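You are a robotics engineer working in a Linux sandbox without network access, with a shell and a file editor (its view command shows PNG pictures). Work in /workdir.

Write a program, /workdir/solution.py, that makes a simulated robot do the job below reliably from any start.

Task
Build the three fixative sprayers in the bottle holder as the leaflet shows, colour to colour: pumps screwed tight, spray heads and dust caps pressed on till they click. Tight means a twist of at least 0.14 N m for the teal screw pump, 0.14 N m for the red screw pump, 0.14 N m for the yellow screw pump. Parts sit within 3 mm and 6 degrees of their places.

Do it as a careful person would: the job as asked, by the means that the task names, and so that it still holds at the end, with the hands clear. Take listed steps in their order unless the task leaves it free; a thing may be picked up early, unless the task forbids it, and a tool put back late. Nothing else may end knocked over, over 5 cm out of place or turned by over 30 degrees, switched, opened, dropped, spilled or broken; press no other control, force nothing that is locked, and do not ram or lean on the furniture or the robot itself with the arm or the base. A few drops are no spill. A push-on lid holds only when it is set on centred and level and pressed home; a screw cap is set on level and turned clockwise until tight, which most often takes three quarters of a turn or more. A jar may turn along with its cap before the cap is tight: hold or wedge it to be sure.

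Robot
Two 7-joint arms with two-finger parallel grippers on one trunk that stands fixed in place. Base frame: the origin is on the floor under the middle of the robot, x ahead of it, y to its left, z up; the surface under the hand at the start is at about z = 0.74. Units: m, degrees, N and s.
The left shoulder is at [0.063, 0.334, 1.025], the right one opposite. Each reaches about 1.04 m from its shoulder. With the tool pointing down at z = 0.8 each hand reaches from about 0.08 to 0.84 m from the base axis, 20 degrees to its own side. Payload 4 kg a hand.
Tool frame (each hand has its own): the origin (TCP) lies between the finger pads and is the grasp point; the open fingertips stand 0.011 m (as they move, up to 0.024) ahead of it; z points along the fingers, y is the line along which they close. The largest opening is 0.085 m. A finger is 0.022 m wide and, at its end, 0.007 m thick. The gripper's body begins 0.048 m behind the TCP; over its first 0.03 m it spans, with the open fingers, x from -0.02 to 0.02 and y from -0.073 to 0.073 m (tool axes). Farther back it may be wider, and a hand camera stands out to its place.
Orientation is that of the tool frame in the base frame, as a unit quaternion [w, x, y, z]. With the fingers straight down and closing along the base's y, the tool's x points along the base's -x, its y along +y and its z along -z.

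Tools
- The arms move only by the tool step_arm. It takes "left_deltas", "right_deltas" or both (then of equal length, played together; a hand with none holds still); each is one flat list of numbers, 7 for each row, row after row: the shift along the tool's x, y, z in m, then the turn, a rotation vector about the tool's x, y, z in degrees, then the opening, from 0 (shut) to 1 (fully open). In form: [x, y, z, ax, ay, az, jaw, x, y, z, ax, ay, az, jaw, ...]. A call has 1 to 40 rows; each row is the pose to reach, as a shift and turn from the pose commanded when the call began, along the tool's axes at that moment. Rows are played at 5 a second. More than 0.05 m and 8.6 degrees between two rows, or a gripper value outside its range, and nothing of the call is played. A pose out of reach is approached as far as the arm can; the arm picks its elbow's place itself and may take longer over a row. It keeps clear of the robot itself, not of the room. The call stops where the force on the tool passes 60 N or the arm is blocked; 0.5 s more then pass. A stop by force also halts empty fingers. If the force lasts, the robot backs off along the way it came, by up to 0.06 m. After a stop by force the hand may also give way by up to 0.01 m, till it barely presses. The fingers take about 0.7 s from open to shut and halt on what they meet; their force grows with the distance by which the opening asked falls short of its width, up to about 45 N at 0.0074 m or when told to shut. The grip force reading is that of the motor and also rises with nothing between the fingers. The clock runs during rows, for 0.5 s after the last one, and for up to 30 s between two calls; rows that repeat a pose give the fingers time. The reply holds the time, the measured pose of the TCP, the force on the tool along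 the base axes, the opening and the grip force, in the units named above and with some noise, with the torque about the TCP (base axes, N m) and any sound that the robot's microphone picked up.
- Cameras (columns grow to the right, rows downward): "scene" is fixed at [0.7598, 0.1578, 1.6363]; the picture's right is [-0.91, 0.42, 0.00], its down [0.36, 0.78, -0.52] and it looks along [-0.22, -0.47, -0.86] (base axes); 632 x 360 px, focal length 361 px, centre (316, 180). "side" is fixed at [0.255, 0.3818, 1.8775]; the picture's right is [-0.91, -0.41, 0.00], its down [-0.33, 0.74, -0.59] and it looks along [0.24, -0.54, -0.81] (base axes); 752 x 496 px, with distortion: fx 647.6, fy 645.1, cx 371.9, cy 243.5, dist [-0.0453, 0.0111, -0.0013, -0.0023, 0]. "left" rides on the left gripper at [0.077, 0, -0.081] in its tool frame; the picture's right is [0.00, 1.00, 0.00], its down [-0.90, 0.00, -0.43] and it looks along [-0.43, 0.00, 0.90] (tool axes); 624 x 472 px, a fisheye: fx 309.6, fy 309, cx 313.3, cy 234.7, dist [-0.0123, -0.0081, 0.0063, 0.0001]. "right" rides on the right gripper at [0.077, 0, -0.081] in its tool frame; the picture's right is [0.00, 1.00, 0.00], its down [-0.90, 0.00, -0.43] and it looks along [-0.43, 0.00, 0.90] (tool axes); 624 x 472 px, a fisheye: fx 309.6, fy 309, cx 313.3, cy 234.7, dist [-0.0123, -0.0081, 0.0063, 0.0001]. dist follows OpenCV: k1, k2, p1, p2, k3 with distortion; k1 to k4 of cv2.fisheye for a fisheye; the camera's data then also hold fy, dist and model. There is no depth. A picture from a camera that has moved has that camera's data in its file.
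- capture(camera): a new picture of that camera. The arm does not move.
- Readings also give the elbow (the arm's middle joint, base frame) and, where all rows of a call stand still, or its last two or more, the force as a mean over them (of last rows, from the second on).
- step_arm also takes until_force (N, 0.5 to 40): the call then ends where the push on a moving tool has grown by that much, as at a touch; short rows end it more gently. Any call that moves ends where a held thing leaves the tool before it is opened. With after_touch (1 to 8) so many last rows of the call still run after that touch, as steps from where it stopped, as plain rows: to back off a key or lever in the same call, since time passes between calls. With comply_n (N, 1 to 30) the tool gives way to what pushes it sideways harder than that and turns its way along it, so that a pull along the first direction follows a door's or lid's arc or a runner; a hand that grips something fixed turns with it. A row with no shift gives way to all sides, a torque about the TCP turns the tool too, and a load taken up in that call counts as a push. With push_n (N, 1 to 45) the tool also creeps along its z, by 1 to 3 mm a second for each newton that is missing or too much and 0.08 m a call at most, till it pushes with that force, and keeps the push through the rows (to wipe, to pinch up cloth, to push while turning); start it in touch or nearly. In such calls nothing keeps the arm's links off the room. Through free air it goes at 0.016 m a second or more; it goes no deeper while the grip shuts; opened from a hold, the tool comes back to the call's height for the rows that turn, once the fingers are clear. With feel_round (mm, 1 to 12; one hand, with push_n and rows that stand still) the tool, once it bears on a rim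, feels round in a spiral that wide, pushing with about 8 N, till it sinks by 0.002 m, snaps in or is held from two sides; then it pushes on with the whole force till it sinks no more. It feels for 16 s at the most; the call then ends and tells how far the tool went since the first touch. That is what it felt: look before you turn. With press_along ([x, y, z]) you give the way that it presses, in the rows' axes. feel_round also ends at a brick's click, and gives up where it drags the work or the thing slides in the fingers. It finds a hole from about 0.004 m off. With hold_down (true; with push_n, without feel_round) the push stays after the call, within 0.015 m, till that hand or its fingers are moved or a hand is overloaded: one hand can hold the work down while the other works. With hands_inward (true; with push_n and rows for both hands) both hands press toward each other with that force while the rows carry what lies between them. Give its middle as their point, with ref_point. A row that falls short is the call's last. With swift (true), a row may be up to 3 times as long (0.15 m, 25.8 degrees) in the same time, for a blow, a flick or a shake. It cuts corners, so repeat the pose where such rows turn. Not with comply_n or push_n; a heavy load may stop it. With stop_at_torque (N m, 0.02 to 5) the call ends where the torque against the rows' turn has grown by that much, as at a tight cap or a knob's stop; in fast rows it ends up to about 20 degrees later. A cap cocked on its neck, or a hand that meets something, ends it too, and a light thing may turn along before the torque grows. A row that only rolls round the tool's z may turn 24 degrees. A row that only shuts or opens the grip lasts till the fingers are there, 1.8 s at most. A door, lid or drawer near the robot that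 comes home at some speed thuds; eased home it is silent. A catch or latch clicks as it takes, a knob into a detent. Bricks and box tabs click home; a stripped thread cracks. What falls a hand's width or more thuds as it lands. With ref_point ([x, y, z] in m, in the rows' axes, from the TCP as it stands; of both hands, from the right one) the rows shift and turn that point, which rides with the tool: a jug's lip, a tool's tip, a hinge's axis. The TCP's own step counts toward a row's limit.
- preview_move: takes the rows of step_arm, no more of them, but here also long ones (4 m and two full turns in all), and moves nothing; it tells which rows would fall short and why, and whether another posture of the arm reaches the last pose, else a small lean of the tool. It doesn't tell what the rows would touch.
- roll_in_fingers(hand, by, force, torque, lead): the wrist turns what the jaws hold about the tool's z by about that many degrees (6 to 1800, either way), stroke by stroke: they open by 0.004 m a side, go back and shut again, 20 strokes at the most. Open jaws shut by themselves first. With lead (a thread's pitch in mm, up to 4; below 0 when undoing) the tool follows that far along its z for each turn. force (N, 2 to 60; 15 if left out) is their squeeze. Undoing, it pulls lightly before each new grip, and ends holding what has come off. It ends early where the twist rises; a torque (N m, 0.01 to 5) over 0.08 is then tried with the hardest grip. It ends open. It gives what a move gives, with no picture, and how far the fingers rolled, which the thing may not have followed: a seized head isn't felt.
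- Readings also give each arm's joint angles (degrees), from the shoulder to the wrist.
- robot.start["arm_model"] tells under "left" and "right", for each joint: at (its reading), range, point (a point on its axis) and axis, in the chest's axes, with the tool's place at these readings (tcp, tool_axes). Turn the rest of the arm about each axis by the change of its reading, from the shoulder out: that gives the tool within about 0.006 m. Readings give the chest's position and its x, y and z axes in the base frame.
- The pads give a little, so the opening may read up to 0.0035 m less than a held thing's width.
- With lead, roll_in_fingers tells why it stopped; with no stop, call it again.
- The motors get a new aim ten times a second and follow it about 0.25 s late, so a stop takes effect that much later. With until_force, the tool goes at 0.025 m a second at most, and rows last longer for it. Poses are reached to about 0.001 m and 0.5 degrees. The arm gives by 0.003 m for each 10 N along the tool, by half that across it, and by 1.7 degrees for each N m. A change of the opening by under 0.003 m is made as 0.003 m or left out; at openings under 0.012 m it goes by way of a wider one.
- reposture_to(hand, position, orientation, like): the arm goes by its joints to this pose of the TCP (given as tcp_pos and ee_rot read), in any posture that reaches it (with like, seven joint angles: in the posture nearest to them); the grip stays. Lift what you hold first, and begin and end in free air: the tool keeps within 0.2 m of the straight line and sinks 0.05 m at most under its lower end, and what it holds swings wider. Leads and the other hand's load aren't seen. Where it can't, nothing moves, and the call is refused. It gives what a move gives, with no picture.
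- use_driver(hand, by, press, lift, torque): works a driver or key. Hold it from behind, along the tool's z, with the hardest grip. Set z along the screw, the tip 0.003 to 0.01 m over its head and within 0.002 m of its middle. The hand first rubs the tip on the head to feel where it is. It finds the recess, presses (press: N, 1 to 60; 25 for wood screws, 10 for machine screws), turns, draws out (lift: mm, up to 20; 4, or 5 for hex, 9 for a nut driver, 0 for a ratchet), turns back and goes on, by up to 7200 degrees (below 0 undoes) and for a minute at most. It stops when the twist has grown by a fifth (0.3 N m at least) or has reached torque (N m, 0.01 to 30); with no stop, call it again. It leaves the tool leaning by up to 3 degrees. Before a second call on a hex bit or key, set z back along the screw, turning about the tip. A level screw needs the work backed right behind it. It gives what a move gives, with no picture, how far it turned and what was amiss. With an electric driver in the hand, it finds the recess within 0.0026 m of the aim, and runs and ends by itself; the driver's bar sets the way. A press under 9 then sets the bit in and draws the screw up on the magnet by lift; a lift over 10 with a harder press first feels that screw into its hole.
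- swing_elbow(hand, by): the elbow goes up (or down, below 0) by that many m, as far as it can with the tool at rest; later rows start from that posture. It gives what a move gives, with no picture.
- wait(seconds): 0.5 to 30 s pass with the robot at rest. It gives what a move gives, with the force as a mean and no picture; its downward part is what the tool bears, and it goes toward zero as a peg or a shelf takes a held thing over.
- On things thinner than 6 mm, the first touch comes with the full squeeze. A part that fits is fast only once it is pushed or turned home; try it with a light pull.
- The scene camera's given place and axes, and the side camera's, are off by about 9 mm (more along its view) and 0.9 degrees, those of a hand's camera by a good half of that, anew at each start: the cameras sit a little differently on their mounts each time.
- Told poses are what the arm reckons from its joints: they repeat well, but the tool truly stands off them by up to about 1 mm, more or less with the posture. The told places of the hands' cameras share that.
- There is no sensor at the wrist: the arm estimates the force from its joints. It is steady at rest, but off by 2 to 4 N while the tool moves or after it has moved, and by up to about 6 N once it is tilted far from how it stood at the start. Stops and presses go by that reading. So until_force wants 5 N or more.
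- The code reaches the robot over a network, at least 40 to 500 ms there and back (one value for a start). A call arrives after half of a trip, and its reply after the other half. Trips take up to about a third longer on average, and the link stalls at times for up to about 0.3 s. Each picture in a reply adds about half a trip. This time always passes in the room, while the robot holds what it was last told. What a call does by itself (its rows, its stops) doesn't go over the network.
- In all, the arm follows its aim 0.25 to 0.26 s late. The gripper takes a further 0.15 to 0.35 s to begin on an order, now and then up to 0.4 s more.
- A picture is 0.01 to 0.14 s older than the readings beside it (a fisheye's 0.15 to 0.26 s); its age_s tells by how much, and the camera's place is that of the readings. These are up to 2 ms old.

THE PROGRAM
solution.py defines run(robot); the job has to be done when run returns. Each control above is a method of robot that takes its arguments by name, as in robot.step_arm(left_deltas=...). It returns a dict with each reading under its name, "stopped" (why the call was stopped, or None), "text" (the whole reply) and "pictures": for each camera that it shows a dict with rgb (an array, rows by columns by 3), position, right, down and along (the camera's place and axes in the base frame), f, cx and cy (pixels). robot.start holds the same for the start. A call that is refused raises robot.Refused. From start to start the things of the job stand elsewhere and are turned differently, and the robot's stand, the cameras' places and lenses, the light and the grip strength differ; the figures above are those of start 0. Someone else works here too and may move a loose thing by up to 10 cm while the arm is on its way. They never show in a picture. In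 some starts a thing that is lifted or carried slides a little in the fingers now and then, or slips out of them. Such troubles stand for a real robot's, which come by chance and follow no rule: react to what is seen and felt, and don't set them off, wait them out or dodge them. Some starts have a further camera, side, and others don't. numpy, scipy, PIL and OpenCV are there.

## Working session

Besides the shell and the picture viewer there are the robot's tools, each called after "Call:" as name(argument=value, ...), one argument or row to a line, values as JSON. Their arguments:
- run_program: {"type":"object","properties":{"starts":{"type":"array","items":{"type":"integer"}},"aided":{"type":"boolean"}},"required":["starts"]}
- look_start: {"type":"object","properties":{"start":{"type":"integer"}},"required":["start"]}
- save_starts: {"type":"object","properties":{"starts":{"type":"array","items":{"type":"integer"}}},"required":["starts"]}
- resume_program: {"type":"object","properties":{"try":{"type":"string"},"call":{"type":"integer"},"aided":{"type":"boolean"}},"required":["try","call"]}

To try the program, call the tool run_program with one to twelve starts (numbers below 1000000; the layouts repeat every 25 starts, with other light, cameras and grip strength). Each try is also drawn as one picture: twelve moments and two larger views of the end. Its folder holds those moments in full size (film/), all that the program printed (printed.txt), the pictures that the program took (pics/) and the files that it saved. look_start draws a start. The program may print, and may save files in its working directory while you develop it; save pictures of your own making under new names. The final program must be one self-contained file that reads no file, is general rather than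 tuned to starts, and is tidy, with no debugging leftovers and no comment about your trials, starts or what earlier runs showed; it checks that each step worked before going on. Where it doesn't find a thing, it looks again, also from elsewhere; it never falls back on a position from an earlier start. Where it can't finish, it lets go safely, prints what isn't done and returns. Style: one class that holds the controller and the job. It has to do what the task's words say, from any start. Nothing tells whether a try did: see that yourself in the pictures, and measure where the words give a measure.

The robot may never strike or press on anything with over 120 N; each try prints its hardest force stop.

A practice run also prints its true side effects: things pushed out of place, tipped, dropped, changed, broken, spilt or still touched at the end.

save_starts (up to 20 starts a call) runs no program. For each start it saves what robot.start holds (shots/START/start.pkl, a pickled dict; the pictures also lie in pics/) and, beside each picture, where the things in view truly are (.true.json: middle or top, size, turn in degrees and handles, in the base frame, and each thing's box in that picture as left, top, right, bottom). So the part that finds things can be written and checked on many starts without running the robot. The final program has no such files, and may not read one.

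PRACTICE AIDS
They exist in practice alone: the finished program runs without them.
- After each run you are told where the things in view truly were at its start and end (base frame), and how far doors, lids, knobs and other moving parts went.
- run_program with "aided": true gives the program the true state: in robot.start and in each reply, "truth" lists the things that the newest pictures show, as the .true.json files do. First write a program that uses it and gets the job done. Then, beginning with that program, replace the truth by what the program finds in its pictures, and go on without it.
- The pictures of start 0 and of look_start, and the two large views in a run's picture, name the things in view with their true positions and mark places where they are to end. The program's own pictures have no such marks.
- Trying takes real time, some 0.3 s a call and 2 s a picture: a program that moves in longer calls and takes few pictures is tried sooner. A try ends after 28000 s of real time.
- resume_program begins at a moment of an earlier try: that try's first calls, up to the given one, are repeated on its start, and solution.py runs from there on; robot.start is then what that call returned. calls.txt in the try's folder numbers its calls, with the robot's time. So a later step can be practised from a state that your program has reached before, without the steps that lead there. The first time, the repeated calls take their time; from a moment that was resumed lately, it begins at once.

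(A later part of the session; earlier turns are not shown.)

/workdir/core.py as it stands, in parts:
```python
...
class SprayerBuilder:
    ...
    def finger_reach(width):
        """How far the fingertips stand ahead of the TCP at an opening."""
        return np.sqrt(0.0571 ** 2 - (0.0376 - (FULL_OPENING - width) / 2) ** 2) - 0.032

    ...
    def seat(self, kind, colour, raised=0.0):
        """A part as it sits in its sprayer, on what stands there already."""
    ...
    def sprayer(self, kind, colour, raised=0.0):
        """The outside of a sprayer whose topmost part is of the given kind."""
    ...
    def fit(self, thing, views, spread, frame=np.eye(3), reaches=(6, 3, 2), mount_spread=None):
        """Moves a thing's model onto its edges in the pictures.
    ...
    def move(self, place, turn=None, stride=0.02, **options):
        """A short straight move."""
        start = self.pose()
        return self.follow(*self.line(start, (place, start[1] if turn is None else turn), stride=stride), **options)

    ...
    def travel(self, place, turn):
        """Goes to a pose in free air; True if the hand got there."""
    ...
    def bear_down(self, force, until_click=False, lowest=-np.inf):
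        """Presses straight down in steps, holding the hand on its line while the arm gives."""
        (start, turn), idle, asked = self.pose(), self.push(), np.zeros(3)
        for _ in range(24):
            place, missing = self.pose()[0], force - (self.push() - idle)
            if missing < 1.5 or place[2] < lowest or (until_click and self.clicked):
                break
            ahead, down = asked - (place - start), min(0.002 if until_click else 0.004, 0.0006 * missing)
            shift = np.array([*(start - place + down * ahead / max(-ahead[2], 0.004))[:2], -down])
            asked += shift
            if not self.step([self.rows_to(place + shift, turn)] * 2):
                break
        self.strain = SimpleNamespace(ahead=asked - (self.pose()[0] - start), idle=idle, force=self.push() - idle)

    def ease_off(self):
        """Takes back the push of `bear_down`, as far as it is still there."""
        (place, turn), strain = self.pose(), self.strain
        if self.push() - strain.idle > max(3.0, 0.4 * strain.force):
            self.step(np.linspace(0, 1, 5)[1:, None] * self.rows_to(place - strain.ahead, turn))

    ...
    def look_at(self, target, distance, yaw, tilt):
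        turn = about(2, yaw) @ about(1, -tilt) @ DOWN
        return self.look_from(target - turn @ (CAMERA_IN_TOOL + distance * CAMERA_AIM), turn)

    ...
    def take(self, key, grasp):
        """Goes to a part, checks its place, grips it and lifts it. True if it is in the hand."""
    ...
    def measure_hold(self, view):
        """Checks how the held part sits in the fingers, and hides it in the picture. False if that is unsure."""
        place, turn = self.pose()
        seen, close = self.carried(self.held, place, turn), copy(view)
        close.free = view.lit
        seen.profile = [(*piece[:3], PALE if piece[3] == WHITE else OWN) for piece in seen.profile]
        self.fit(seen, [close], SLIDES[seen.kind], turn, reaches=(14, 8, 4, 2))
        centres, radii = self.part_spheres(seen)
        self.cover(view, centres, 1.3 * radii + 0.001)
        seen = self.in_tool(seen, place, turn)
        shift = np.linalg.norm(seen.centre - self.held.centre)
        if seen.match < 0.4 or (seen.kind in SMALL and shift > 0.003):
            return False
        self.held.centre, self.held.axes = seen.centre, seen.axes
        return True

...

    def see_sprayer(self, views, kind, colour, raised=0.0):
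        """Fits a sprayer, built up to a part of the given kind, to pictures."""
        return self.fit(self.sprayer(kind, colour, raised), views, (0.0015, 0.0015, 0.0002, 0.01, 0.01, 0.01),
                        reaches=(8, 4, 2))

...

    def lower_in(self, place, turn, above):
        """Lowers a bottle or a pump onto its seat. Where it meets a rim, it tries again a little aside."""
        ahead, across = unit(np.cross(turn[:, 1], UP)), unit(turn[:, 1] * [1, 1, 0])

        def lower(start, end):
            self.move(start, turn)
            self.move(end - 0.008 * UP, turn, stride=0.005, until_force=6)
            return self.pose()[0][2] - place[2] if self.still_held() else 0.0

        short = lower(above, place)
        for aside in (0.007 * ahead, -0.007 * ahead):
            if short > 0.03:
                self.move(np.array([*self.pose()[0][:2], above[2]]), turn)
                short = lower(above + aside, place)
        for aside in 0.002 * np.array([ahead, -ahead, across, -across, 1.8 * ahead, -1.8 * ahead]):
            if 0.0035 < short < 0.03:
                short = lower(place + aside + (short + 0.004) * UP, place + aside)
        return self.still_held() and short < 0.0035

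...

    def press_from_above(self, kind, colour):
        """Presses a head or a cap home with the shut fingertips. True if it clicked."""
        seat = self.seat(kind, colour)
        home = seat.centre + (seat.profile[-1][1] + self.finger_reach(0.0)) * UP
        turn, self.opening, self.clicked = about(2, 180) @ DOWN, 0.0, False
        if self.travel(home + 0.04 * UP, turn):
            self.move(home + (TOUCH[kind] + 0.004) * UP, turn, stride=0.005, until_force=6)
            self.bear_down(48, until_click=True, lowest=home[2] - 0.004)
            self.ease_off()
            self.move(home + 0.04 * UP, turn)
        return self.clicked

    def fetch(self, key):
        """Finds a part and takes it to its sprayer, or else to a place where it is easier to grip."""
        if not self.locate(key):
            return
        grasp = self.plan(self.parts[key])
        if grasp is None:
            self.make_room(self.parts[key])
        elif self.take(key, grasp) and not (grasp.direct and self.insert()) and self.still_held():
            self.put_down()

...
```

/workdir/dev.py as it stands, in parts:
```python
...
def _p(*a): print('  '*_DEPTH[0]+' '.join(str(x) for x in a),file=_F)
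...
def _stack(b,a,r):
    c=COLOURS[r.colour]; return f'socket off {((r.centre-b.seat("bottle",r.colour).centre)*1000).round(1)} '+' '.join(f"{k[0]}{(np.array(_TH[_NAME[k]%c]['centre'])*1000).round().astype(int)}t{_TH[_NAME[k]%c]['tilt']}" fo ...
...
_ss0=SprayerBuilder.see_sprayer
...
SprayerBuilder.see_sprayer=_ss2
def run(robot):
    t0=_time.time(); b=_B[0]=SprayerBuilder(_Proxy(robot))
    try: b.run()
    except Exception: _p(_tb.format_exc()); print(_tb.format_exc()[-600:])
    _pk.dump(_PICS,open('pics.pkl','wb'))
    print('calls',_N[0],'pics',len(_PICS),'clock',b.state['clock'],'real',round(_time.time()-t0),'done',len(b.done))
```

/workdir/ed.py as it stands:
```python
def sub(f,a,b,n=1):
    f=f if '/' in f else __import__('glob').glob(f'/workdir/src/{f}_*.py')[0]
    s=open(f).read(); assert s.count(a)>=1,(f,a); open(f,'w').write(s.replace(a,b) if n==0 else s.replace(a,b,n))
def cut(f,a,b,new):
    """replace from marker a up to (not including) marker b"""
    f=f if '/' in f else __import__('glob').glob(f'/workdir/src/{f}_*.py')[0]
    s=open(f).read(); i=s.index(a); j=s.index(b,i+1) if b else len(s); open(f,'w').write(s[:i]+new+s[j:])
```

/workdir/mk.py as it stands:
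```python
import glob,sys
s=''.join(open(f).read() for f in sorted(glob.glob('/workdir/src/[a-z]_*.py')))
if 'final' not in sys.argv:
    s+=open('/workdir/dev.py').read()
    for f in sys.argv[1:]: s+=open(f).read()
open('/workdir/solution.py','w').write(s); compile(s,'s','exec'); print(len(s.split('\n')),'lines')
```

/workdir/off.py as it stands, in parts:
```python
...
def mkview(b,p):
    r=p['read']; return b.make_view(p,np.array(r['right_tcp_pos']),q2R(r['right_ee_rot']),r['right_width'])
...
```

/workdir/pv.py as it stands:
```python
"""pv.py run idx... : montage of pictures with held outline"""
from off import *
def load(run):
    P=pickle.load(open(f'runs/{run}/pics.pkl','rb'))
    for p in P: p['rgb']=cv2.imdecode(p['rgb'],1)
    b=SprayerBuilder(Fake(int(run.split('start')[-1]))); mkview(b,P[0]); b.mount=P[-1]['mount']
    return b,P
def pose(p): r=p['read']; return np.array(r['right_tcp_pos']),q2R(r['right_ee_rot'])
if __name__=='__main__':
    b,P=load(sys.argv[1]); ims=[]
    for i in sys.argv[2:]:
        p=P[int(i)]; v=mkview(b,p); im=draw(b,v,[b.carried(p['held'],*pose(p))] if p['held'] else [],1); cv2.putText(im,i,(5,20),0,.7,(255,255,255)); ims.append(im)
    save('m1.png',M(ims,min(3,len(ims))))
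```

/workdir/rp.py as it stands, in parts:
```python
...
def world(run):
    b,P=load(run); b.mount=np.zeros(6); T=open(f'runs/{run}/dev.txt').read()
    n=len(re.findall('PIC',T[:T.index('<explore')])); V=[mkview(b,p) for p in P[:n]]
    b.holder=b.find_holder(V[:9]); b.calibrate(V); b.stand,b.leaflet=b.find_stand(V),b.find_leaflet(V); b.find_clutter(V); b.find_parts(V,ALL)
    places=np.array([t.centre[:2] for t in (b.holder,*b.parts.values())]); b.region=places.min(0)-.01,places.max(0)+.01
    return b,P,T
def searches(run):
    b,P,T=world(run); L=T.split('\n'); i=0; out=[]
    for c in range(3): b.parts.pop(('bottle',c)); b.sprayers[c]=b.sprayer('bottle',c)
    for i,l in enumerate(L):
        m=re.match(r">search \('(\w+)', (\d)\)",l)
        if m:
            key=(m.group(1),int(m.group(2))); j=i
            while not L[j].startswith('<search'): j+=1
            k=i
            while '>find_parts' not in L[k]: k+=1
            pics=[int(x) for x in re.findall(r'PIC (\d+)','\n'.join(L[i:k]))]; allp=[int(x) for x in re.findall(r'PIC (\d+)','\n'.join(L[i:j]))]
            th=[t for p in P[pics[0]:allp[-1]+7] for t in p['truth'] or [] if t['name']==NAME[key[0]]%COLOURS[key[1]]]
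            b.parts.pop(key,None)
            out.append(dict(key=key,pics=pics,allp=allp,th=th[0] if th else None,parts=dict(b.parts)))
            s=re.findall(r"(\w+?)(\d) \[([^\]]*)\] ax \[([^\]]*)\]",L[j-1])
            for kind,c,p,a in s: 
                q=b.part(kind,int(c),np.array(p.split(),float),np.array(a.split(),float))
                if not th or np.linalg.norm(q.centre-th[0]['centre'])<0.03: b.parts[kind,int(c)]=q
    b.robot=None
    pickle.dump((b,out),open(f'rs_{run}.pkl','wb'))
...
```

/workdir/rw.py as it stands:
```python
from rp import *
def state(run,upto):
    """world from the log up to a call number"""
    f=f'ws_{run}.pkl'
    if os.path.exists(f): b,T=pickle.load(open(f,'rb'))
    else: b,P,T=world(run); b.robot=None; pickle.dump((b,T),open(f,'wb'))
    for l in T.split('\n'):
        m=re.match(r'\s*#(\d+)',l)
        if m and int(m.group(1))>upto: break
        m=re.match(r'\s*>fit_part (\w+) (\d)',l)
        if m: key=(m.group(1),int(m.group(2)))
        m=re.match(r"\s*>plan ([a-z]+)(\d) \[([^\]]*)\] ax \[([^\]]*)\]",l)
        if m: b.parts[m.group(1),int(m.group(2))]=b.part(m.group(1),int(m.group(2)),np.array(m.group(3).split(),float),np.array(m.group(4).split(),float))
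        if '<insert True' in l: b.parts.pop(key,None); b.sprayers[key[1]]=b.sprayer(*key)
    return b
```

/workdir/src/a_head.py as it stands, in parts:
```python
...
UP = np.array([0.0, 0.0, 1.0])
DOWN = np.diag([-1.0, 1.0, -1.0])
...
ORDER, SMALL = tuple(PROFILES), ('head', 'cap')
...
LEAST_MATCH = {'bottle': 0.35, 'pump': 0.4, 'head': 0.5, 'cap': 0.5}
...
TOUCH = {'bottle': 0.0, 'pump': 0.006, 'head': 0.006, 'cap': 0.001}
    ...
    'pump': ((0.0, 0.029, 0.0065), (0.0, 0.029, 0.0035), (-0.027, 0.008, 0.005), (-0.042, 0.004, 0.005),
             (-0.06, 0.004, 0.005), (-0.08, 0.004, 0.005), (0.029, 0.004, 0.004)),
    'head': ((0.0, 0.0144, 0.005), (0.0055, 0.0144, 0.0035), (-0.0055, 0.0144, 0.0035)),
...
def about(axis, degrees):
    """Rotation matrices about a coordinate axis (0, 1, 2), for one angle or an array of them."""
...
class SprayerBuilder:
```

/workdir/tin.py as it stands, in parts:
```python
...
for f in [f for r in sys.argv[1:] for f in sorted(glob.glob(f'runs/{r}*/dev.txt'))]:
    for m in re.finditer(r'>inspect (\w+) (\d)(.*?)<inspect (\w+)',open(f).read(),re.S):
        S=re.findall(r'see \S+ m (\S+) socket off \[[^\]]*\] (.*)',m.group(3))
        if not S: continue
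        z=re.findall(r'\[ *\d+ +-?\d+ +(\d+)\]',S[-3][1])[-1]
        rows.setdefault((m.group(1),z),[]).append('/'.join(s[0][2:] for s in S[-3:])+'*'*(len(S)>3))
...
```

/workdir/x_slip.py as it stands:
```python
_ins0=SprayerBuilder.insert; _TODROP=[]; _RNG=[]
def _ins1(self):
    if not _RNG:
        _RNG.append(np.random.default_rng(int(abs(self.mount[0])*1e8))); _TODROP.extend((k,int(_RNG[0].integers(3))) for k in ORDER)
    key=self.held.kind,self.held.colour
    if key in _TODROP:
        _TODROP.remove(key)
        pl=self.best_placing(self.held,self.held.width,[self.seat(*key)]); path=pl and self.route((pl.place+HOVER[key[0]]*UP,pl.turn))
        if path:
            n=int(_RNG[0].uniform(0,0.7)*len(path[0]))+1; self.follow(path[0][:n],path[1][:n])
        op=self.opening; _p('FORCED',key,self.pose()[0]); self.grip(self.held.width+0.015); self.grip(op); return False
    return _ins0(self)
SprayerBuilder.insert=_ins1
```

View /workdir/m1.png

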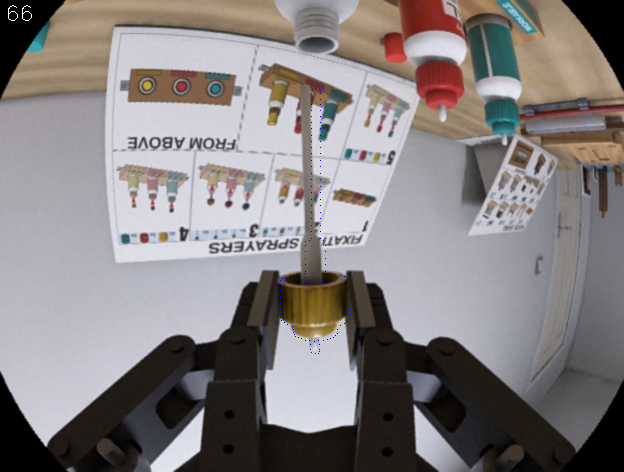

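```bash
cd /workdir && cat > tgr.py <<'EOF'
import re,sys,glob
rows={}
for f in [f for r in sys.argv[1:] for f in sorted(glob.glob(f'runs/{r}*/dev.txt'))]:
    for m in re.finditer(r'>plan ([a-z]+)\d \[([^\]]*)\] ax \[([^\]]*)\].*\n\s*<plan pose \[([^\]]*)\] z \[([^\]]*)\].* w (\S+) open.*\n\s*>take((?:.*\n)*?)\s*<take (\w+)',open(f).read()):
        import numpy as np
        c,a,p,z=[np.array(m.group(i).split(),float) for i in (2,3,4,5)]
        W=re.findall(r'step 4  .* w (\S+) q',m.group(7)); 
        anchor=round(float((p+0.02*z-c)@a),2) if m.group(6)=='0.004' else ''
        if W: rows.setdefault((m.group(1),m.group(6),anchor),[]).append(min(W,key=float)[2:]+('' if m.group(8)=='True' else '!'))
for k in sorted(rows,key=str): print(k,' '.join(sorted(set(rows[k]))),len(rows[k]))
EOF
python3 tgr.py 019 02; cat > th2.py <<'EOF'
from pv import *
R={}
for run in [os.path.basename(d) for r in sys.argv[1:] for d in sorted(glob.glob(f'runs/{r}*'))]:
    b,P=load(run); f0=b.fit; last=[]
    def f(*a,**k): r=f0(*a,**k); last.append(r); return r
    b.fit=f
    for i,p in enumerate(P):
        if p['held'] is not None and 'fy' in p:
            b.held=copy(p['held']); b.state=p['read']; ok=b.measure_hold(mkview(b,p)); R.setdefault(b.held.kind,[]).append(f"{last[-1].match*100:.0f}"+('' if ok else '!'))
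for k in R: print(k,' '.join(sorted(R[k],key=lambda s:int(s.strip('!')))))
EOF
python3 th2.py 021 024
```

```text
('bottle', '0.020', '') 0191 0197 2
('bottle', '0.039', '') 0381 0381! 0382 0384 0385 0387 0388 0389 0389! 66
('cap', '0.024', '') 0168! 0239 024 0241 0243 0244 0245 0248 0249 49
('head', '0.014', '') 0061! 0147 0148 0149 015 015! 51
('pump', '0.004', -0.06) 0036 004 3
('pump', '0.004', -0.08) 0036 0041 4
('pump', '0.004', 0.03) 0! 0041 0044 3
('pump', '0.008', '') 0081 0085 3
('pump', '0.029', '') 0283 0284 0286 0288 0289 0292 55
bottle 46 57 57 57 57 60 61 61 62 63 63 65 66 66 67 68 69 70 70 71 73 74 75 79
pump 39! 58 59 64 65 65 65 66 66 67 68 68 68 69 69 70 71 72 73 74 75 77 77 79 79 80 80
head 29! 53 61 70 71 71 71 73 73 76 77 77 79 80 83 83 85 86 89 89 89 92 95
cap 51 58 72 73 76 76 77 80 82 82 84 84 85 85 86 87 88 89 91 93 94
```

```bash
cd /workdir && cat > tin2.py <<'EOF'
from rw import *
R={}
for run in sys.argv[1:]:
    b=state(run,0); _,P=load(run); T=open(f'runs/{run}/dev.txt').read()
    for m in re.finditer(r'>inspect (\w+) (\d)(.*?)<inspect (\w+)',T,re.S):
        kind,c=m.group(1),int(m.group(2)); V=[mkview(b,P[int(i)]) for i in re.findall(r'PIC (\d+)',m.group(3))[:1]]
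        z=re.findall(r'\[ *\d+ +-?\d+ +(\d+)\]',re.findall(r'see \S+ m \S+ socket off \[[^\]]*\] (.*)',m.group(3))[0])[-1]
        b.sprayers={}
        for k in ORDER[ORDER.index(kind):][:2]:
            if k=='bottle': continue
            b.sprayers={}; base=b.see_sprayer(V,'bottle' if k!='cap' else 'pump',c); b.sprayers[c]=base
            opts=[]
            for r in (0,0.003,0.006):
                top=b.seat(k,c,r); top.profile=[p for p in top.profile if p[1]>0]
                opts.append(b.fit(top,V,(0.0007,0.0007,0.002,0.01,0.01,0.01),reaches=(5,3,2)))
            o=max(opts,key=lambda o:o.match); R.setdefault((k,z if k==kind else 'absent'),[]).append(f"{o.match*100:.0f}@{(o.centre[2]-b.seat(k,c).centre[2])*1000:.1f}")
for k in sorted(R): print(k,' '.join(R[k]))
EOF
python3 tin2.py 024_start1 024_start2 024_start3 024_start4
```

```text
('cap', '878') 67@-0.8 68@-0.8 66@-0.8 67@-1.1 67@-0.9 68@-0.7 66@-0.6 68@-0.5 69@-0.4
('cap', '879') 71@0.5 69@0.7
('cap', 'absent') 15@-6.8 15@-7.1 16@-1.8 17@-6.9 15@-6.0 16@-7.3 16@-6.7 17@-6.9 14@-3.6 17@-6.5 17@-6.6 17@-3.0 18@-6.6
('head', '880') 64@-0.3 66@-0.3 61@-0.2 67@0.5 64@-0.5 64@-0.1 61@-0.1 64@0.2 63@-0.1 64@0.4
('head', '884') 55@3.1 78@4.1
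('head', '885') 84@5.1
('head', 'absent') 7@5.7 6@-0.3 6@5.7 7@2.1 5@-0.0 6@-0.3 5@5.6 5@-0.3 6@5.7 6@-0.2 5@5.8 5@-0.2 8@5.4 9@1.2 7@5.5 6@-0.2 5@3.0 6@-0.1 6@5.7 6@-0.2 5@5.9 6@-0.1 5@3.0 5@-0.1
('pump', '823') 96@0.5 92@0.2 95@0.3 95@0.5 96@0.8 96@0.7 83@0.4 83@0.3 95@0.7 92@0.3 92@0.5 94@0.7
('pump', '829') 95@6.4 93@6.1 96@6.2 94@6.4 93@6.6 95@6.3 92@5.7 93@6.0 92@6.3 96@6.1 93@6.5 97@6.7
('pump', 'absent') 0@0.0 0@0.0 0@0.0 0@0.0 5@2.7 0@0.0 14@2.6 0@0.0 0@0.0 0@0.0 0@0.0 0@0.0
```

```bash
cd /workdir && cat > e12.py <<'EOF'
from ed import *
cut('g','    def see_sprayer(self','    def lower_in(self','''    def see_sprayer(self, views, kind, colour):
        """Fits a sprayer, built up to a part of the given kind, to pictures."""
        spread = (0.0015, 0.0015, 0.0002, 0.01, 0.01, 0.01)
        return self.fit(self.sprayer(kind, colour), views, spread, reaches=(8, 4, 2))

    def see_top(self, views, kind, colour):
        """Fits a part that sits on its sprayer, home or a little higher, to pictures."""
        tops = [self.seat(kind, colour, raised) for raised in (0.0, 0.003, 0.006)]
        for top in tops:
            top.profile = [piece for piece in top.profile if piece[1] > 0]
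            self.fit(top, views, (0.0007, 0.0007, 0.002, 0.01, 0.01, 0.01), reaches=(5, 3, 2))
        return max(tops, key=lambda top: top.match)

    def on_sprayer(self, kind, colour):
        return colour in self.sprayers and ORDER.index(self.sprayers[colour].kind) >= ORDER.index(kind)

    def inspect(self, kind, colour):
        """Looks at a sprayer from the side and notes whether a part is on it. True if that part is home."""
        views, top, home = [], None, self.seat(kind, colour).centre
        for yaw in (300, 60, 270, 90):
            if top is None or (top.match < 0.5 and len(views) < 2):
                views += self.look_at(np.array([*home[:2], self.table + 0.13]), 0.2, yaw, 32)
                if views:
                    self.sprayers[colour] = self.see_sprayer(views, 'bottle', colour)
                    top = self.see_top(views, kind, colour)
        if top is None:
            return False
        if top.match > 0.35:
            self.sprayers[colour] = self.sprayer(kind, colour, max(0.0, top.centre[2] - home[2]))
            return top.centre[2] < home[2] + 0.002
        self.lost_at[kind, colour] = home
        if kind == 'bottle':
            del self.sprayers[colour]
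        else:
            self.sprayers[colour] = self.sprayer(ORDER[ORDER.index(kind) - 1], colour)
        return False

''')
sub('g',"if seen.match < 0.4 or (","if seen.match < 0.75 * LEAST_MATCH[seen.kind] or (")
sub('a',"(0.029, 0.004, 0.004)","(0.0255, 0.004, 0.004)")
cut('/workdir/dev.py','_ss0=','def run(robot)','''_ss0=SprayerBuilder.see_top
def _ss2(self,v,k,c):
    r=_ss0(self,v,k,c); _p(f'top {k}{c} m {r.match:.2f} rise {(r.centre[2]-self.seat(k,c).centre[2])*1000:.1f}',_stack(self,None,r)); return r
SprayerBuilder.see_top=_ss2
''')
EOF
python3 e12.py; cat > tin2.py <<'EOF'
from rw import *
R={}
for run in sys.argv[1:]:
    b=state(run,0); _,P=load(run); T=open(f'runs/{run}/dev.txt').read()
    for m in re.finditer(r'>inspect (\w+) (\d)(.*?)<inspect (\w+)',T,re.S):
        kind,c=m.group(1),int(m.group(2)); V=[mkview(b,P[int(i)]) for i in re.findall(r'PIC (\d+)',m.group(3))[:1]]
        z=re.findall(r'\[ *\d+ +-?\d+ +(\d+)\]',re.findall(r'see \S+ m \S+ socket off \[[^\]]*\] (.*)',m.group(3))[0])[-1]
        for k,cc in ((kind,c),):
            b.sprayers={}; b.sprayers[c]=b.see_sprayer(V,'bottle',c); o=b.see_top(V,k,c)
            R.setdefault((k,z),[]).append(f"{o.match*100:.0f}@{(o.centre[2]-b.seat(k,c).centre[2])*1000:.1f}")
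        if kind=='bottle' and c<2: b.sprayers={}; b.sprayers[2]=b.see_sprayer(V,'bottle',2); R.setdefault((kind,'absent'),[]).append('%.2f'%b.see_top(V,kind,2).match)
for k in sorted(R): print(k,' '.join(R[k]))
EOF
python3 tin2.py 024_start1 024_start2 024_start3 024_start4; python3 mk.py x_slip.py
```

```text
('bottle', '804') 82@0.4 91@0.6 88@0.2 88@0.3 90@0.1 87@0.6 72@0.1 88@0.5 87@0.3 88@0.5 87@0.5 90@0.5
('bottle', 'absent') 0.00 0.01 0.00 0.00 0.00 0.00 0.00 0.00
('cap', '878') 67@-0.5 67@-0.5 67@-0.5 68@-0.4 67@-0.3 68@-0.2 66@-0.4 68@-0.3 69@-0.1
('cap', '879') 70@1.1 68@0.9
('head', '880') 64@-0.3 66@-0.3 61@-0.2 67@0.5 64@-0.5 64@-0.1 61@-0.1 64@0.2 63@-0.1 64@0.4
('head', '884') 55@3.1 78@4.1
('head', '885') 84@5.1
('pump', '823') 96@0.5 92@0.2 95@0.3 95@0.5 96@0.8 96@0.7 83@0.4 83@0.3 95@0.7 92@0.3 92@0.5 94@0.7
('pump', '829') 95@6.4 93@6.1 96@6.2 94@6.4 93@6.6 95@6.3 92@5.7 93@6.0 92@6.3 96@6.1 93@6.5 97@6.7
1520 lines
```

```bash
cd /workdir && cat > e13.py <<'EOF'
from ed import *
cut('g','    def press_from_above(self','    def fetch(self','''    def press_from_above(self, kind, colour):
        """Presses a head or a cap home with the shut fingertips. True if it clicked or was home already."""
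        seat = self.seat(kind, colour)
        home = seat.centre + (seat.profile[-1][1] + self.finger_reach(0.0)) * UP
        turn, self.opening, self.clicked = about(2, 180) @ DOWN, 0.0, False
        if not self.travel(home + 0.04 * UP, turn):
            return False
        self.move(home + (TOUCH[kind] + 0.004) * UP, turn, stride=0.005, until_force=6)
        self.bear_down(53, until_click=True, lowest=home[2] - 0.004)
        self.ease_off()
        self.move(home + 0.04 * UP, turn)
        return self.clicked or self.strain.force > 50

''')
sub('e',"for _ in range(24):","for _ in range(30):")
EOF
python3 e13.py; python3 mk.py x_slip.py
```

```text
1521 lines
```

Call:
run_program(
  starts=[6,7,8,9,10,11,14,15],
  aided=true,
)

```text
start 6: the program ran to its end; ended at 1525 s after 670 calls; force stops 0; side effects: none; picture: runs/025_start6/film.png
truly, at the start (base frame, m): small teal bottle middle [0.52, -0.255, 0.796], turned -54.0 degrees; small red bottle middle [0.511, -0.003, 0.796], turned 148.0 degrees; small yellow bottle middle [0.663, 0.036, 0.796], turned 150.0 degrees; teal screw pump middle [0.523, -0.407, 0.753], turned 85.0 degrees; teal spray head middle [0.73, -0.231, 0.748], turned -113.0 degrees; teal dust cap middle [0.752, -0.187, 0.754], turned -112.0 degrees; red screw pump middle [0.515, -0.551, 0.753], turned 155.0 degrees; red spray head middle [0.723, -0.133, 0.748], turned -19.0 degrees; red dust cap middle [0.546, -0.354, 0.754], turned -66.0 degrees; yellow screw pump middle [0.637, -0.496, 0.753], turned 82.0 degrees; yellow spray head middle [0.618, -0.117, 0.748], turned 149.0 degrees; yellow dust cap middle [0.597, -0.329, 0.754], turned -5.0 degrees; red hand rest stick middle [0.684, 0.121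, 0.758], turned 0.0 degrees; pump stand middle [0.68, -0.558, 0.786], turned 0.0 degrees; dust trough middle [0.684, 0.178, 0.763], turned 0.0 degrees; grey batten rest middle [0.685, 0.21, 0.749], turned -90.0 degrees
truly, at the end (base frame, m): small teal bottle middle [0.649, -0.204, 0.804], turned -32.0 degrees; small red bottle middle [0.649, -0.291, 0.804], turned -124.0 degrees; small yellow bottle middle [0.649, -0.375, 0.804], turned 110.0 degrees; teal screw pump middle [0.649, -0.204, 0.823], turned 118.0 degrees; teal spray head middle [0.649, -0.204, 0.88], turned -140.0 degrees; teal dust cap middle [0.649, -0.204, 0.878], turned -135.0 degrees; red screw pump middle [0.649, -0.291, 0.823], turned 6.0 degrees; red spray head middle [0.649, -0.291, 0.88], turned -11.0 degrees; red dust cap middle [0.649, -0.291, 0.878], turned -116.0 degrees; yellow screw pump middle [0.649, -0.375, 0.823], turned -95.0 degrees; yellow spray head middle [0.649, -0.375, 0.88], turned -35.0 degrees; yellow dust cap middle [0.649, -0.375, 0.878], turned -5.0 degrees; pump stand middle [0.68, -0.558, 0.786], turned 0.0 degrees; ledge rail middle [0.684, 0.295, 0.766], turned 0.0 degrees; easel base middle [0.66, 0.5, 0.755], turned -90.0 degrees; top rail middle [0.684, 0.238, 0.759], turned 0.0 degrees
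All three sprayers are built.
calls 669 pics 87 clock 1524.5 real 1143 done 12

start 7: the program ran to its end; ended at 1327 s after 671 calls; force stops 0; side effects: none; picture: runs/025_start7/film.png
truly, at the start (base frame, m): small teal bottle middle [0.434, -0.199, 0.796], turned 42.0 degrees; small red bottle middle [0.534, -0.119, 0.796], turned -3.0 degrees; small yellow bottle middle [0.678, -0.027, 0.796], turned -129.0 degrees; teal screw pump middle [0.638, -0.461, 0.753], turned 55.0 degrees; teal spray head middle [0.564, -0.389, 0.748], turned -115.0 degrees; teal dust cap middle [0.572, -0.479, 0.754], turned 24.0 degrees; red screw pump middle [0.558, -0.651, 0.753], turned 139.0 degrees; red spray head middle [0.571, -0.182, 0.748], turned -100.0 degrees; red dust cap middle [0.716, -0.372, 0.754], turned 1.0 degrees; yellow screw pump middle [0.803, -0.401, 0.753], turned 8.0 degrees; yellow spray head middle [0.513, -0.301, 0.748], turned 157.0 degrees; yellow dust cap middle [0.776, -0.251, 0.754], turned 156.0 degrees; red hand rest stick middle [0.684, 0.121, 0.758], turned 0.0 degrees; pump stand middle [0.656, -0.586, 0.786], turned 0.0 degrees; dust trough middle [0.684, 0.178, 0.763], turned 0.0 degrees; grey batten rest middle [0.685, 0.21, 0.749], turned -90.0 degrees
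truly, at the end (base frame, m): small teal bottle middle [0.649, -0.206, 0.804], turned -55.0 degrees; small red bottle middle [0.65, -0.29, 0.804], turned 172.0 degrees; small yellow bottle middle [0.649, -0.375, 0.804], turned 62.0 degrees; teal screw pump middle [0.649, -0.206, 0.823], turned -39.0 degrees; teal spray head middle [0.649, -0.206, 0.88], turned -62.0 degrees; teal dust cap middle [0.649, -0.206, 0.878], turned 55.0 degrees; red screw pump middle [0.65, -0.29, 0.823], turned -12.0 degrees; red spray head middle [0.651, -0.29, 0.88], turned -118.0 degrees; red dust cap middle [0.65, -0.29, 0.878], turned 70.0 degrees; yellow screw pump middle [0.649, -0.375, 0.823], turned 104.0 degrees; yellow spray head middle [0.513, -0.301, 0.748], turned 157.0 degrees; yellow dust cap middle [0.776, -0.251, 0.754], turned 156.0 degrees; pump stand middle [0.656, -0.586, 0.786], turned 0.0 degrees; ledge rail middle [0.684, 0.295, 0.766], turned 0.0 degrees; easel base middle [0.66, 0.5, 0.755], turned -90.0 degrees; top rail middle [0.684, 0.238, 0.759], turned 0.0 degrees
Not done: yellow pump, yellow head, yellow cap
calls 671 pics 92 clock 1326.6 real 988 done 9

start 8: the program ran to its end; ended at 2005 s after 793 calls; force stops 0; side effects: none; picture: runs/025_start8/film.png
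truly, at the start (base frame, m): small teal bottle middle [0.732, -0.092, 0.796], turned -139.0 degrees; small red bottle middle [0.734, -0.377, 0.796], turned 108.0 degrees; small yellow bottle middle [0.664, -0.312, 0.796], turned -119.0 degrees; teal screw pump middle [0.561, -0.518, 0.753], turned -29.0 degrees; teal spray head middle [0.486, -0.396, 0.748], turned 174.0 degrees; teal dust cap middle [0.73, -0.456, 0.754], turned 153.0 degrees; red screw pump middle [0.67, -0.648, 0.753], turned -129.0 degrees; red spray head middle [0.527, -0.273, 0.748], turned 84.0 degrees; red dust cap middle [0.383, -0.597, 0.754], turned -175.0 degrees; yellow screw pump middle [0.708, -0.433, 0.753], turned -160.0 degrees; yellow spray head middle [0.507, -0.226, 0.748], turned 170.0 degrees; yellow dust cap middle [0.712, -0.51, 0.754], turned -65.0 degrees; red hand rest stick middle [0.634, 0.071, 0.758], turned 0.0 degrees; dust trough middle [0.634, 0.128, 0.763], turned 0.0 degrees; grey batten rest middle [0.634, 0.16, 0.749], turned -90.0 degrees; top rail middle [0.634, 0.188, 0.759], turned 0.0 degrees
truly, at the end (base frame, m): small teal bottle middle [0.599, -0.255, 0.804], turned 97.0 degrees; small red bottle middle [0.6, -0.34, 0.804], turned -120.0 degrees; small yellow bottle middle [0.599, -0.425, 0.804], turned -168.0 degrees; teal screw pump middle [0.599, -0.255, 0.823], turned 34.0 degrees; teal spray head middle [0.599, -0.255, 0.88], turned -142.0 degrees; teal dust cap middle [0.599, -0.255, 0.878], turned 138.0 degrees; red screw pump middle [0.6, -0.34, 0.823], turned -56.0 degrees; red spray head middle [0.6, -0.34, 0.88], turned 136.0 degrees; red dust cap middle [0.6, -0.34, 0.878], turned 82.0 degrees; yellow screw pump middle [0.599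, -0.425, 0.823], turned 156.0 degrees; yellow spray head middle [0.599, -0.425, 0.88], turned 133.0 degrees; yellow dust cap middle [0.599, -0.425, 0.878], turned -42.0 degrees; easel base middle [0.609, 0.45, 0.755], turned -90.0 degrees; ledge rail middle [0.634, 0.245, 0.766], turned 0.0 degrees; pump stand middle [0.63, -0.608, 0.786], turned 0.0 degrees; top rail middle [0.634, 0.188, 0.759], turned 0.0 degrees
All three sprayers are built.
calls 793 pics 123 clock 2004.7 real 1484 done 12

start 9: the program ran to its end; ended at 1621 s after 749 calls; force stops 0; side effects: none; picture: runs/025_start9/film.png
truly, at the start (base frame, m): small teal bottle middle [0.722, -0.113, 0.796], turned 175.0 degrees; small red bottle middle [0.75, 0.012, 0.796], turned 119.0 degrees; small yellow bottle middle [0.585, -0.198, 0.796], turned -150.0 degrees; teal screw pump middle [0.773, -0.311, 0.753], turned 34.0 degrees; teal spray head middle [0.669, -0.473, 0.748], turned -33.0 degrees; teal dust cap middle [0.733, -0.21, 0.754], turned 24.0 degrees; red screw pump middle [0.715, -0.267, 0.753], turned 0.0 degrees; red spray head middle [0.485, -0.252, 0.748], turned 145.0 degrees; red dust cap middle [0.771, -0.433, 0.754], turned 17.0 degrees; yellow screw pump middle [0.682, -0.652, 0.753], turned -74.0 degrees; yellow spray head middle [0.674, -0.072, 0.748], turned 41.0 degrees; yellow dust cap middle [0.74, -0.485, 0.754], turned 109.0 degrees; pump stand middle [0.68, -0.558, 0.786], turned 0.0 degrees
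truly, at the end (base frame, m): small teal bottle middle [0.649, -0.205, 0.804], turned 84.0 degrees; small red bottle middle [0.649, -0.291, 0.804], turned -59.0 degrees; small yellow bottle middle [0.65, -0.374, 0.804], turned -36.0 degrees; teal screw pump middle [0.649, -0.205, 0.823], turned 68.0 degrees; teal spray head middle [0.649, -0.205, 0.88], turned 27.0 degrees; teal dust cap middle [0.649, -0.205, 0.878], turned -152.0 degrees; red screw pump middle [0.649, -0.291, 0.823], turned 111.0 degrees; red spray head middle [0.649, -0.291, 0.88], turned -76.0 degrees; red dust cap middle [0.649, -0.291, 0.878], turned 10.0 degrees; yellow screw pump middle [0.65, -0.374, 0.823], turned 43.0 degrees; yellow spray head middle [0.65, -0.374, 0.88], turned 19.0 degrees; yellow dust cap middle [0.65, -0.374, 0.878], turned 0.0 degrees; pump stand middle [0.68, -0.558, 0.786], turned 0.0 degrees; ledge rail middle [0.684, 0.295, 0.766], turned 0.0 degrees; easel base middle [0.66, 0.5, 0.755], turned -90.0 degrees; top rail middle [0.684, 0.238, 0.759], turned 0.0 degrees
All three sprayers are built.
calls 749 pics 119 clock 1620.9 real 1240 done 12

start 10: the program ran to its end; ended at 1588 s after 689 calls; force stops 0; side effects: none; picture: runs/025_start10/film.png
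truly, at the start (base frame, m): small teal bottle middle [0.734, -0.167, 0.796], turned -27.0 degrees; small red bottle middle [0.612, -0.16, 0.796], turned 164.0 degrees; small yellow bottle middle [0.53, -0.332, 0.796], turned -142.0 degrees; teal screw pump middle [0.492, -0.516, 0.753], turned 36.0 degrees; teal spray head middle [0.668, -0.375, 0.748], turned -7.0 degrees; teal dust cap middle [0.736, -0.267, 0.754], turned -41.0 degrees; red screw pump middle [0.726, -0.498, 0.753], turned 18.0 degrees; red spray head middle [0.369, -0.19, 0.748], turned 136.0 degrees; red dust cap middle [0.664, -0.743, 0.754], turned 161.0 degrees; yellow screw pump middle [0.709, -0.337, 0.753], turned -179.0 degrees; yellow spray head middle [0.511, -0.022, 0.748], turned -5.0 degrees; yellow dust cap middle [0.648, -0.568, 0.754], turned -4.0 degrees; pump stand middle [0.63, -0.658, 0.786], turned 0.0 degrees; red hand rest stick middle [0.634, 0.021, 0.758], turned 0.0 degrees; dust trough middle [0.634, 0.078, 0.763], turned 0.0 degrees; grey batten rest middle [0.634, 0.11, 0.749], turned -90.0 degrees
truly, at the end (base frame, m): small teal bottle middle [0.599, -0.306, 0.804], turned 59.0 degrees; small red bottle middle [0.599, -0.389, 0.804], turned 133.0 degrees; small yellow bottle middle [0.599, -0.475, 0.804], turned -169.0 degrees; teal screw pump middle [0.599, -0.306, 0.823], turned -174.0 degrees; teal spray head middle [0.599, -0.306, 0.88], turned 17.0 degrees; teal dust cap middle [0.599, -0.306, 0.878], turned -40.0 degrees; red screw pump middle [0.599, -0.389, 0.823], turned -75.0 degrees; red spray head middle [0.599, -0.389, 0.88], turned -58.0 degrees; red dust cap middle [0.599, -0.389, 0.878], turned -131.0 degrees; yellow screw pump middle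 [0.599, -0.475, 0.823], turned -118.0 degrees; yellow spray head middle [0.599, -0.475, 0.88], turned -111.0 degrees; yellow dust cap middle [0.599, -0.475, 0.878], turned 33.0 degrees; easel base middle [0.609, 0.4, 0.755], turned -90.0 degrees; ledge rail middle [0.634, 0.195, 0.766], turned 0.0 degrees; top rail middle [0.634, 0.138, 0.759], turned 0.0 degrees
All three sprayers are built.
calls 689 pics 100 clock 1588.2 real 1207 done 12

start 11: the program ran to its end; ended at 2241 s after 998 calls; force stops 0; side effects: none; picture: runs/025_start11/film.png
truly, at the start (base frame, m): small teal bottle middle [0.524, -0.17, 0.796], turned 80.0 degrees; small red bottle middle [0.769, -0.17, 0.796], turned -2.0 degrees; small yellow bottle middle [0.746, 0.017, 0.796], turned -86.0 degrees; teal screw pump middle [0.555, -0.684, 0.753], turned -135.0 degrees; teal spray head middle [0.722, -0.183, 0.748], turned -27.0 degrees; teal dust cap middle [0.772, -0.361, 0.754], turned -44.0 degrees; red screw pump middle [0.568, -0.406, 0.753], turned 149.0 degrees; red spray head middle [0.834, -0.037, 0.748], turned 19.0 degrees; red dust cap middle [0.757, -0.46, 0.754], turned -19.0 degrees; yellow screw pump middle [0.615, -0.646, 0.753], turned -180.0 degrees; yellow spray head middle [0.727, -0.053, 0.748], turned 1.0 degrees; yellow dust cap middle [0.584, -0.109, 0.754], turned -139.0 degrees; pump stand middle [0.58, -0.591, 0.786], turned 23.0 degrees; red hand rest stick middle [0.684, 0.121, 0.758], turned 0.0 degrees; dust trough middle [0.684, 0.178, 0.763], turned 0.0 degrees; grey batten rest middle [0.684, 0.21, 0.749], turned -90.0 degrees
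truly, at the end (base frame, m): small teal bottle middle [0.649, -0.205, 0.804], turned 79.0 degrees; small red bottle middle [0.767, -0.254, 0.76], turned -94.0 degrees; small yellow bottle middle [0.649, -0.376, 0.804], turned 153.0 degrees; teal screw pump middle [0.649, -0.205, 0.823], turned 173.0 degrees; teal spray head middle [0.649, -0.205, 0.88], turned 179.0 degrees; teal dust cap middle [0.649, -0.205, 0.878], turned -29.0 degrees; red screw pump middle [0.568, -0.406, 0.753], turned 149.0 degrees; red spray head middle [0.834, -0.037, 0.748], turned 19.0 degrees; red dust cap middle [0.757, -0.46, 0.754], turned -19.0 degrees; yellow screw pump middle [0.649, -0.376, 0.823], turned 7.0 degrees; yellow spray head middle [0.649, -0.376, 0.88], turned -22.0 degrees; yellow dust cap middle [0.649, -0.376, 0.878], turned 178.0 degrees; pump stand middle [0.58, -0.591, 0.786], turned 23.0 degrees; ledge rail middle [0.684, 0.295, 0.766], turned 0.0 degrees; easel base middle [0.659, 0.5, 0.755], turned -90.0 degrees; top rail middle [0.684, 0.238, 0.759], turned 0.0 degrees
Not done: red bottle, red pump, red head, red cap
calls 998 pics 309 clock 2241.3 real 1695 done 8

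start 14: the program ran to its end; ended at 2002 s after 901 calls; force stops 0; side effects: spray yellow bottle on the floor; picture: runs/025_start14/film.png
truly, at the start (base frame, m): small teal bottle middle [0.836, -0.119, 0.796], turned 170.0 degrees; small red bottle middle [0.597, -0.077, 0.796], turned -126.0 degrees; small yellow bottle middle [0.497, -0.285, 0.796], turned 143.0 degrees; teal screw pump middle [0.516, -0.418, 0.753], turned -33.0 degrees; teal spray head middle [0.502, -0.094, 0.748], turned 113.0 degrees; teal dust cap middle [0.692, -0.477, 0.754], turned 136.0 degrees; red screw pump middle [0.663, -0.221, 0.753], turned -14.0 degrees; red spray head middle [0.519, -0.175, 0.748], turned -172.0 degrees; red dust cap middle [0.502, -0.513, 0.754], turned -30.0 degrees; yellow screw pump middle [0.468, -0.394, 0.753], turned 111.0 degrees; yellow spray head middle [0.734, -0.182, 0.748], turned 49.0 degrees; yellow dust cap middle [0.704, -0.355, 0.754], turned -123.0 degrees; pump stand middle [0.63, -0.558, 0.786], turned 0.0 degrees; red hand rest stick middle [0.634, 0.121, 0.758], turned 0.0 degrees; dust trough middle [0.634, 0.178, 0.763], turned 0.0 degrees; sprayer leaflet middle [0.87, -0.385, 0.873], turned -89.0 degrees
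truly, at the end (base frame, m): small teal bottle middle [0.599, -0.205, 0.804], turned -50.0 degrees; small red bottle middle [0.599, -0.29, 0.804], turned -113.0 degrees; small yellow bottle middle [0.348, -0.225, 0.02], turned -106.0 degrees; teal screw pump middle [0.599, -0.205, 0.823], turned 129.0 degrees; teal spray head middle [0.599, -0.205, 0.88], turned 95.0 degrees; teal dust cap middle [0.599, -0.205, 0.878], turned -143.0 degrees; red screw pump middle [0.599, -0.29, 0.823], turned -107.0 degrees; red spray head middle [0.599, -0.29, 0.88], turned 89.0 degrees; red dust cap middle [0.599, -0.29, 0.878], turned -9.0 degrees; yellow screw pump middle [0.468, -0.394, 0.753], turned 111.0 degrees; yellow spray head middle [0.734, -0.182, 0.748], turned 49.0 degrees; yellow dust cap middle [0.704, -0.355, 0.754], turned -123.0 degrees; pump stand middle [0.63, -0.558, 0.786], turned 0.0 degrees; ledge rail middle [0.634, 0.295, 0.766], turned 0.0 degrees; easel base middle [0.609, 0.5, 0.755], turned -90.0 degrees; top rail middle [0.634, 0.238, 0.759], turned 0.0 degrees
Not done: yellow bottle, yellow pump, yellow head, yellow cap
calls 900 pics 282 clock 2002.0 real 1494 done 8

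start 15: the program ran to its end; ended at 1547 s after 733 calls; force stops 0; side effects: none; picture: runs/025_start15/film.png
truly, at the start (base frame, m): small teal bottle middle [0.718, -0.292, 0.796], turned 172.0 degrees; small red bottle middle [0.7, 0.007, 0.796], turned 89.0 degrees; small yellow bottle middle [0.716, -0.176, 0.796], turned -132.0 degrees; teal screw pump middle [0.523, -0.436, 0.753], turned 142.0 degrees; teal spray head middle [0.583, -0.134, 0.748], turned 129.0 degrees; teal dust cap middle [0.591, -0.705, 0.754], turned 22.0 degrees; red screw pump middle [0.748, -0.435, 0.754], turned 55.0 degrees; red spray head middle [0.501, -0.354, 0.748], turned -109.0 degrees; red dust cap middle [0.805, -0.606, 0.754], turned -59.0 degrees; yellow screw pump middle [0.478, -0.549, 0.753], turned -65.0 degrees; yellow spray head middle [0.736, -0.103, 0.748], turned -43.0 degrees; yellow dust cap middle [0.482, -0.313, 0.754], turned -102.0 degrees; pump stand middle [0.63, -0.608, 0.786], turned 0.0 degrees; red hand rest stick middle [0.634, 0.071, 0.758], turned 0.0 degrees; dust trough middle [0.634, 0.128, 0.763], turned 0.0 degrees; grey batten rest middle [0.635, 0.16, 0.749], turned -90.0 degrees
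truly, at the end (base frame, m): small teal bottle middle [0.599, -0.255, 0.804], turned -166.0 degrees; small red bottle middle [0.599, -0.341, 0.804], turned 5.0 degrees; small yellow bottle middle [0.6, -0.425, 0.804], turned 101.0 degrees; teal screw pump middle [0.599, -0.255, 0.823], turned 127.0 degrees; teal spray head middle [0.599, -0.255, 0.88], turned 128.0 degrees; teal dust cap middle [0.599, -0.255, 0.878], turned 74.0 degrees; red screw pump middle [0.599, -0.341, 0.823], turned 132.0 degrees; red spray head middle [0.599, -0.341, 0.88], turned -47.0 degrees; red dust cap middle [0.599, -0.341, 0.878], turned -32.0 degrees; yellow screw pump middle [0.6, -0.425, 0.823], turned -120.0 degrees; yellow spray head middle [0.6, -0.425, 0.88], turned 59.0 degrees; yellow dust cap middle [0.6, -0.425, 0.878], turned -123.0 degrees; easel base middle [0.61, 0.45, 0.755], turned -90.0 degrees; ledge rail middle [0.634, 0.245, 0.766], turned 0.0 degrees; pump stand middle [0.63, -0.608, 0.786], turned 0.0 degrees; top rail middle [0.634, 0.188, 0.759], turned 0.0 degrees
All three sprayers are built.
calls 733 pics 115 clock 1546.7 real 1139 done 12
```

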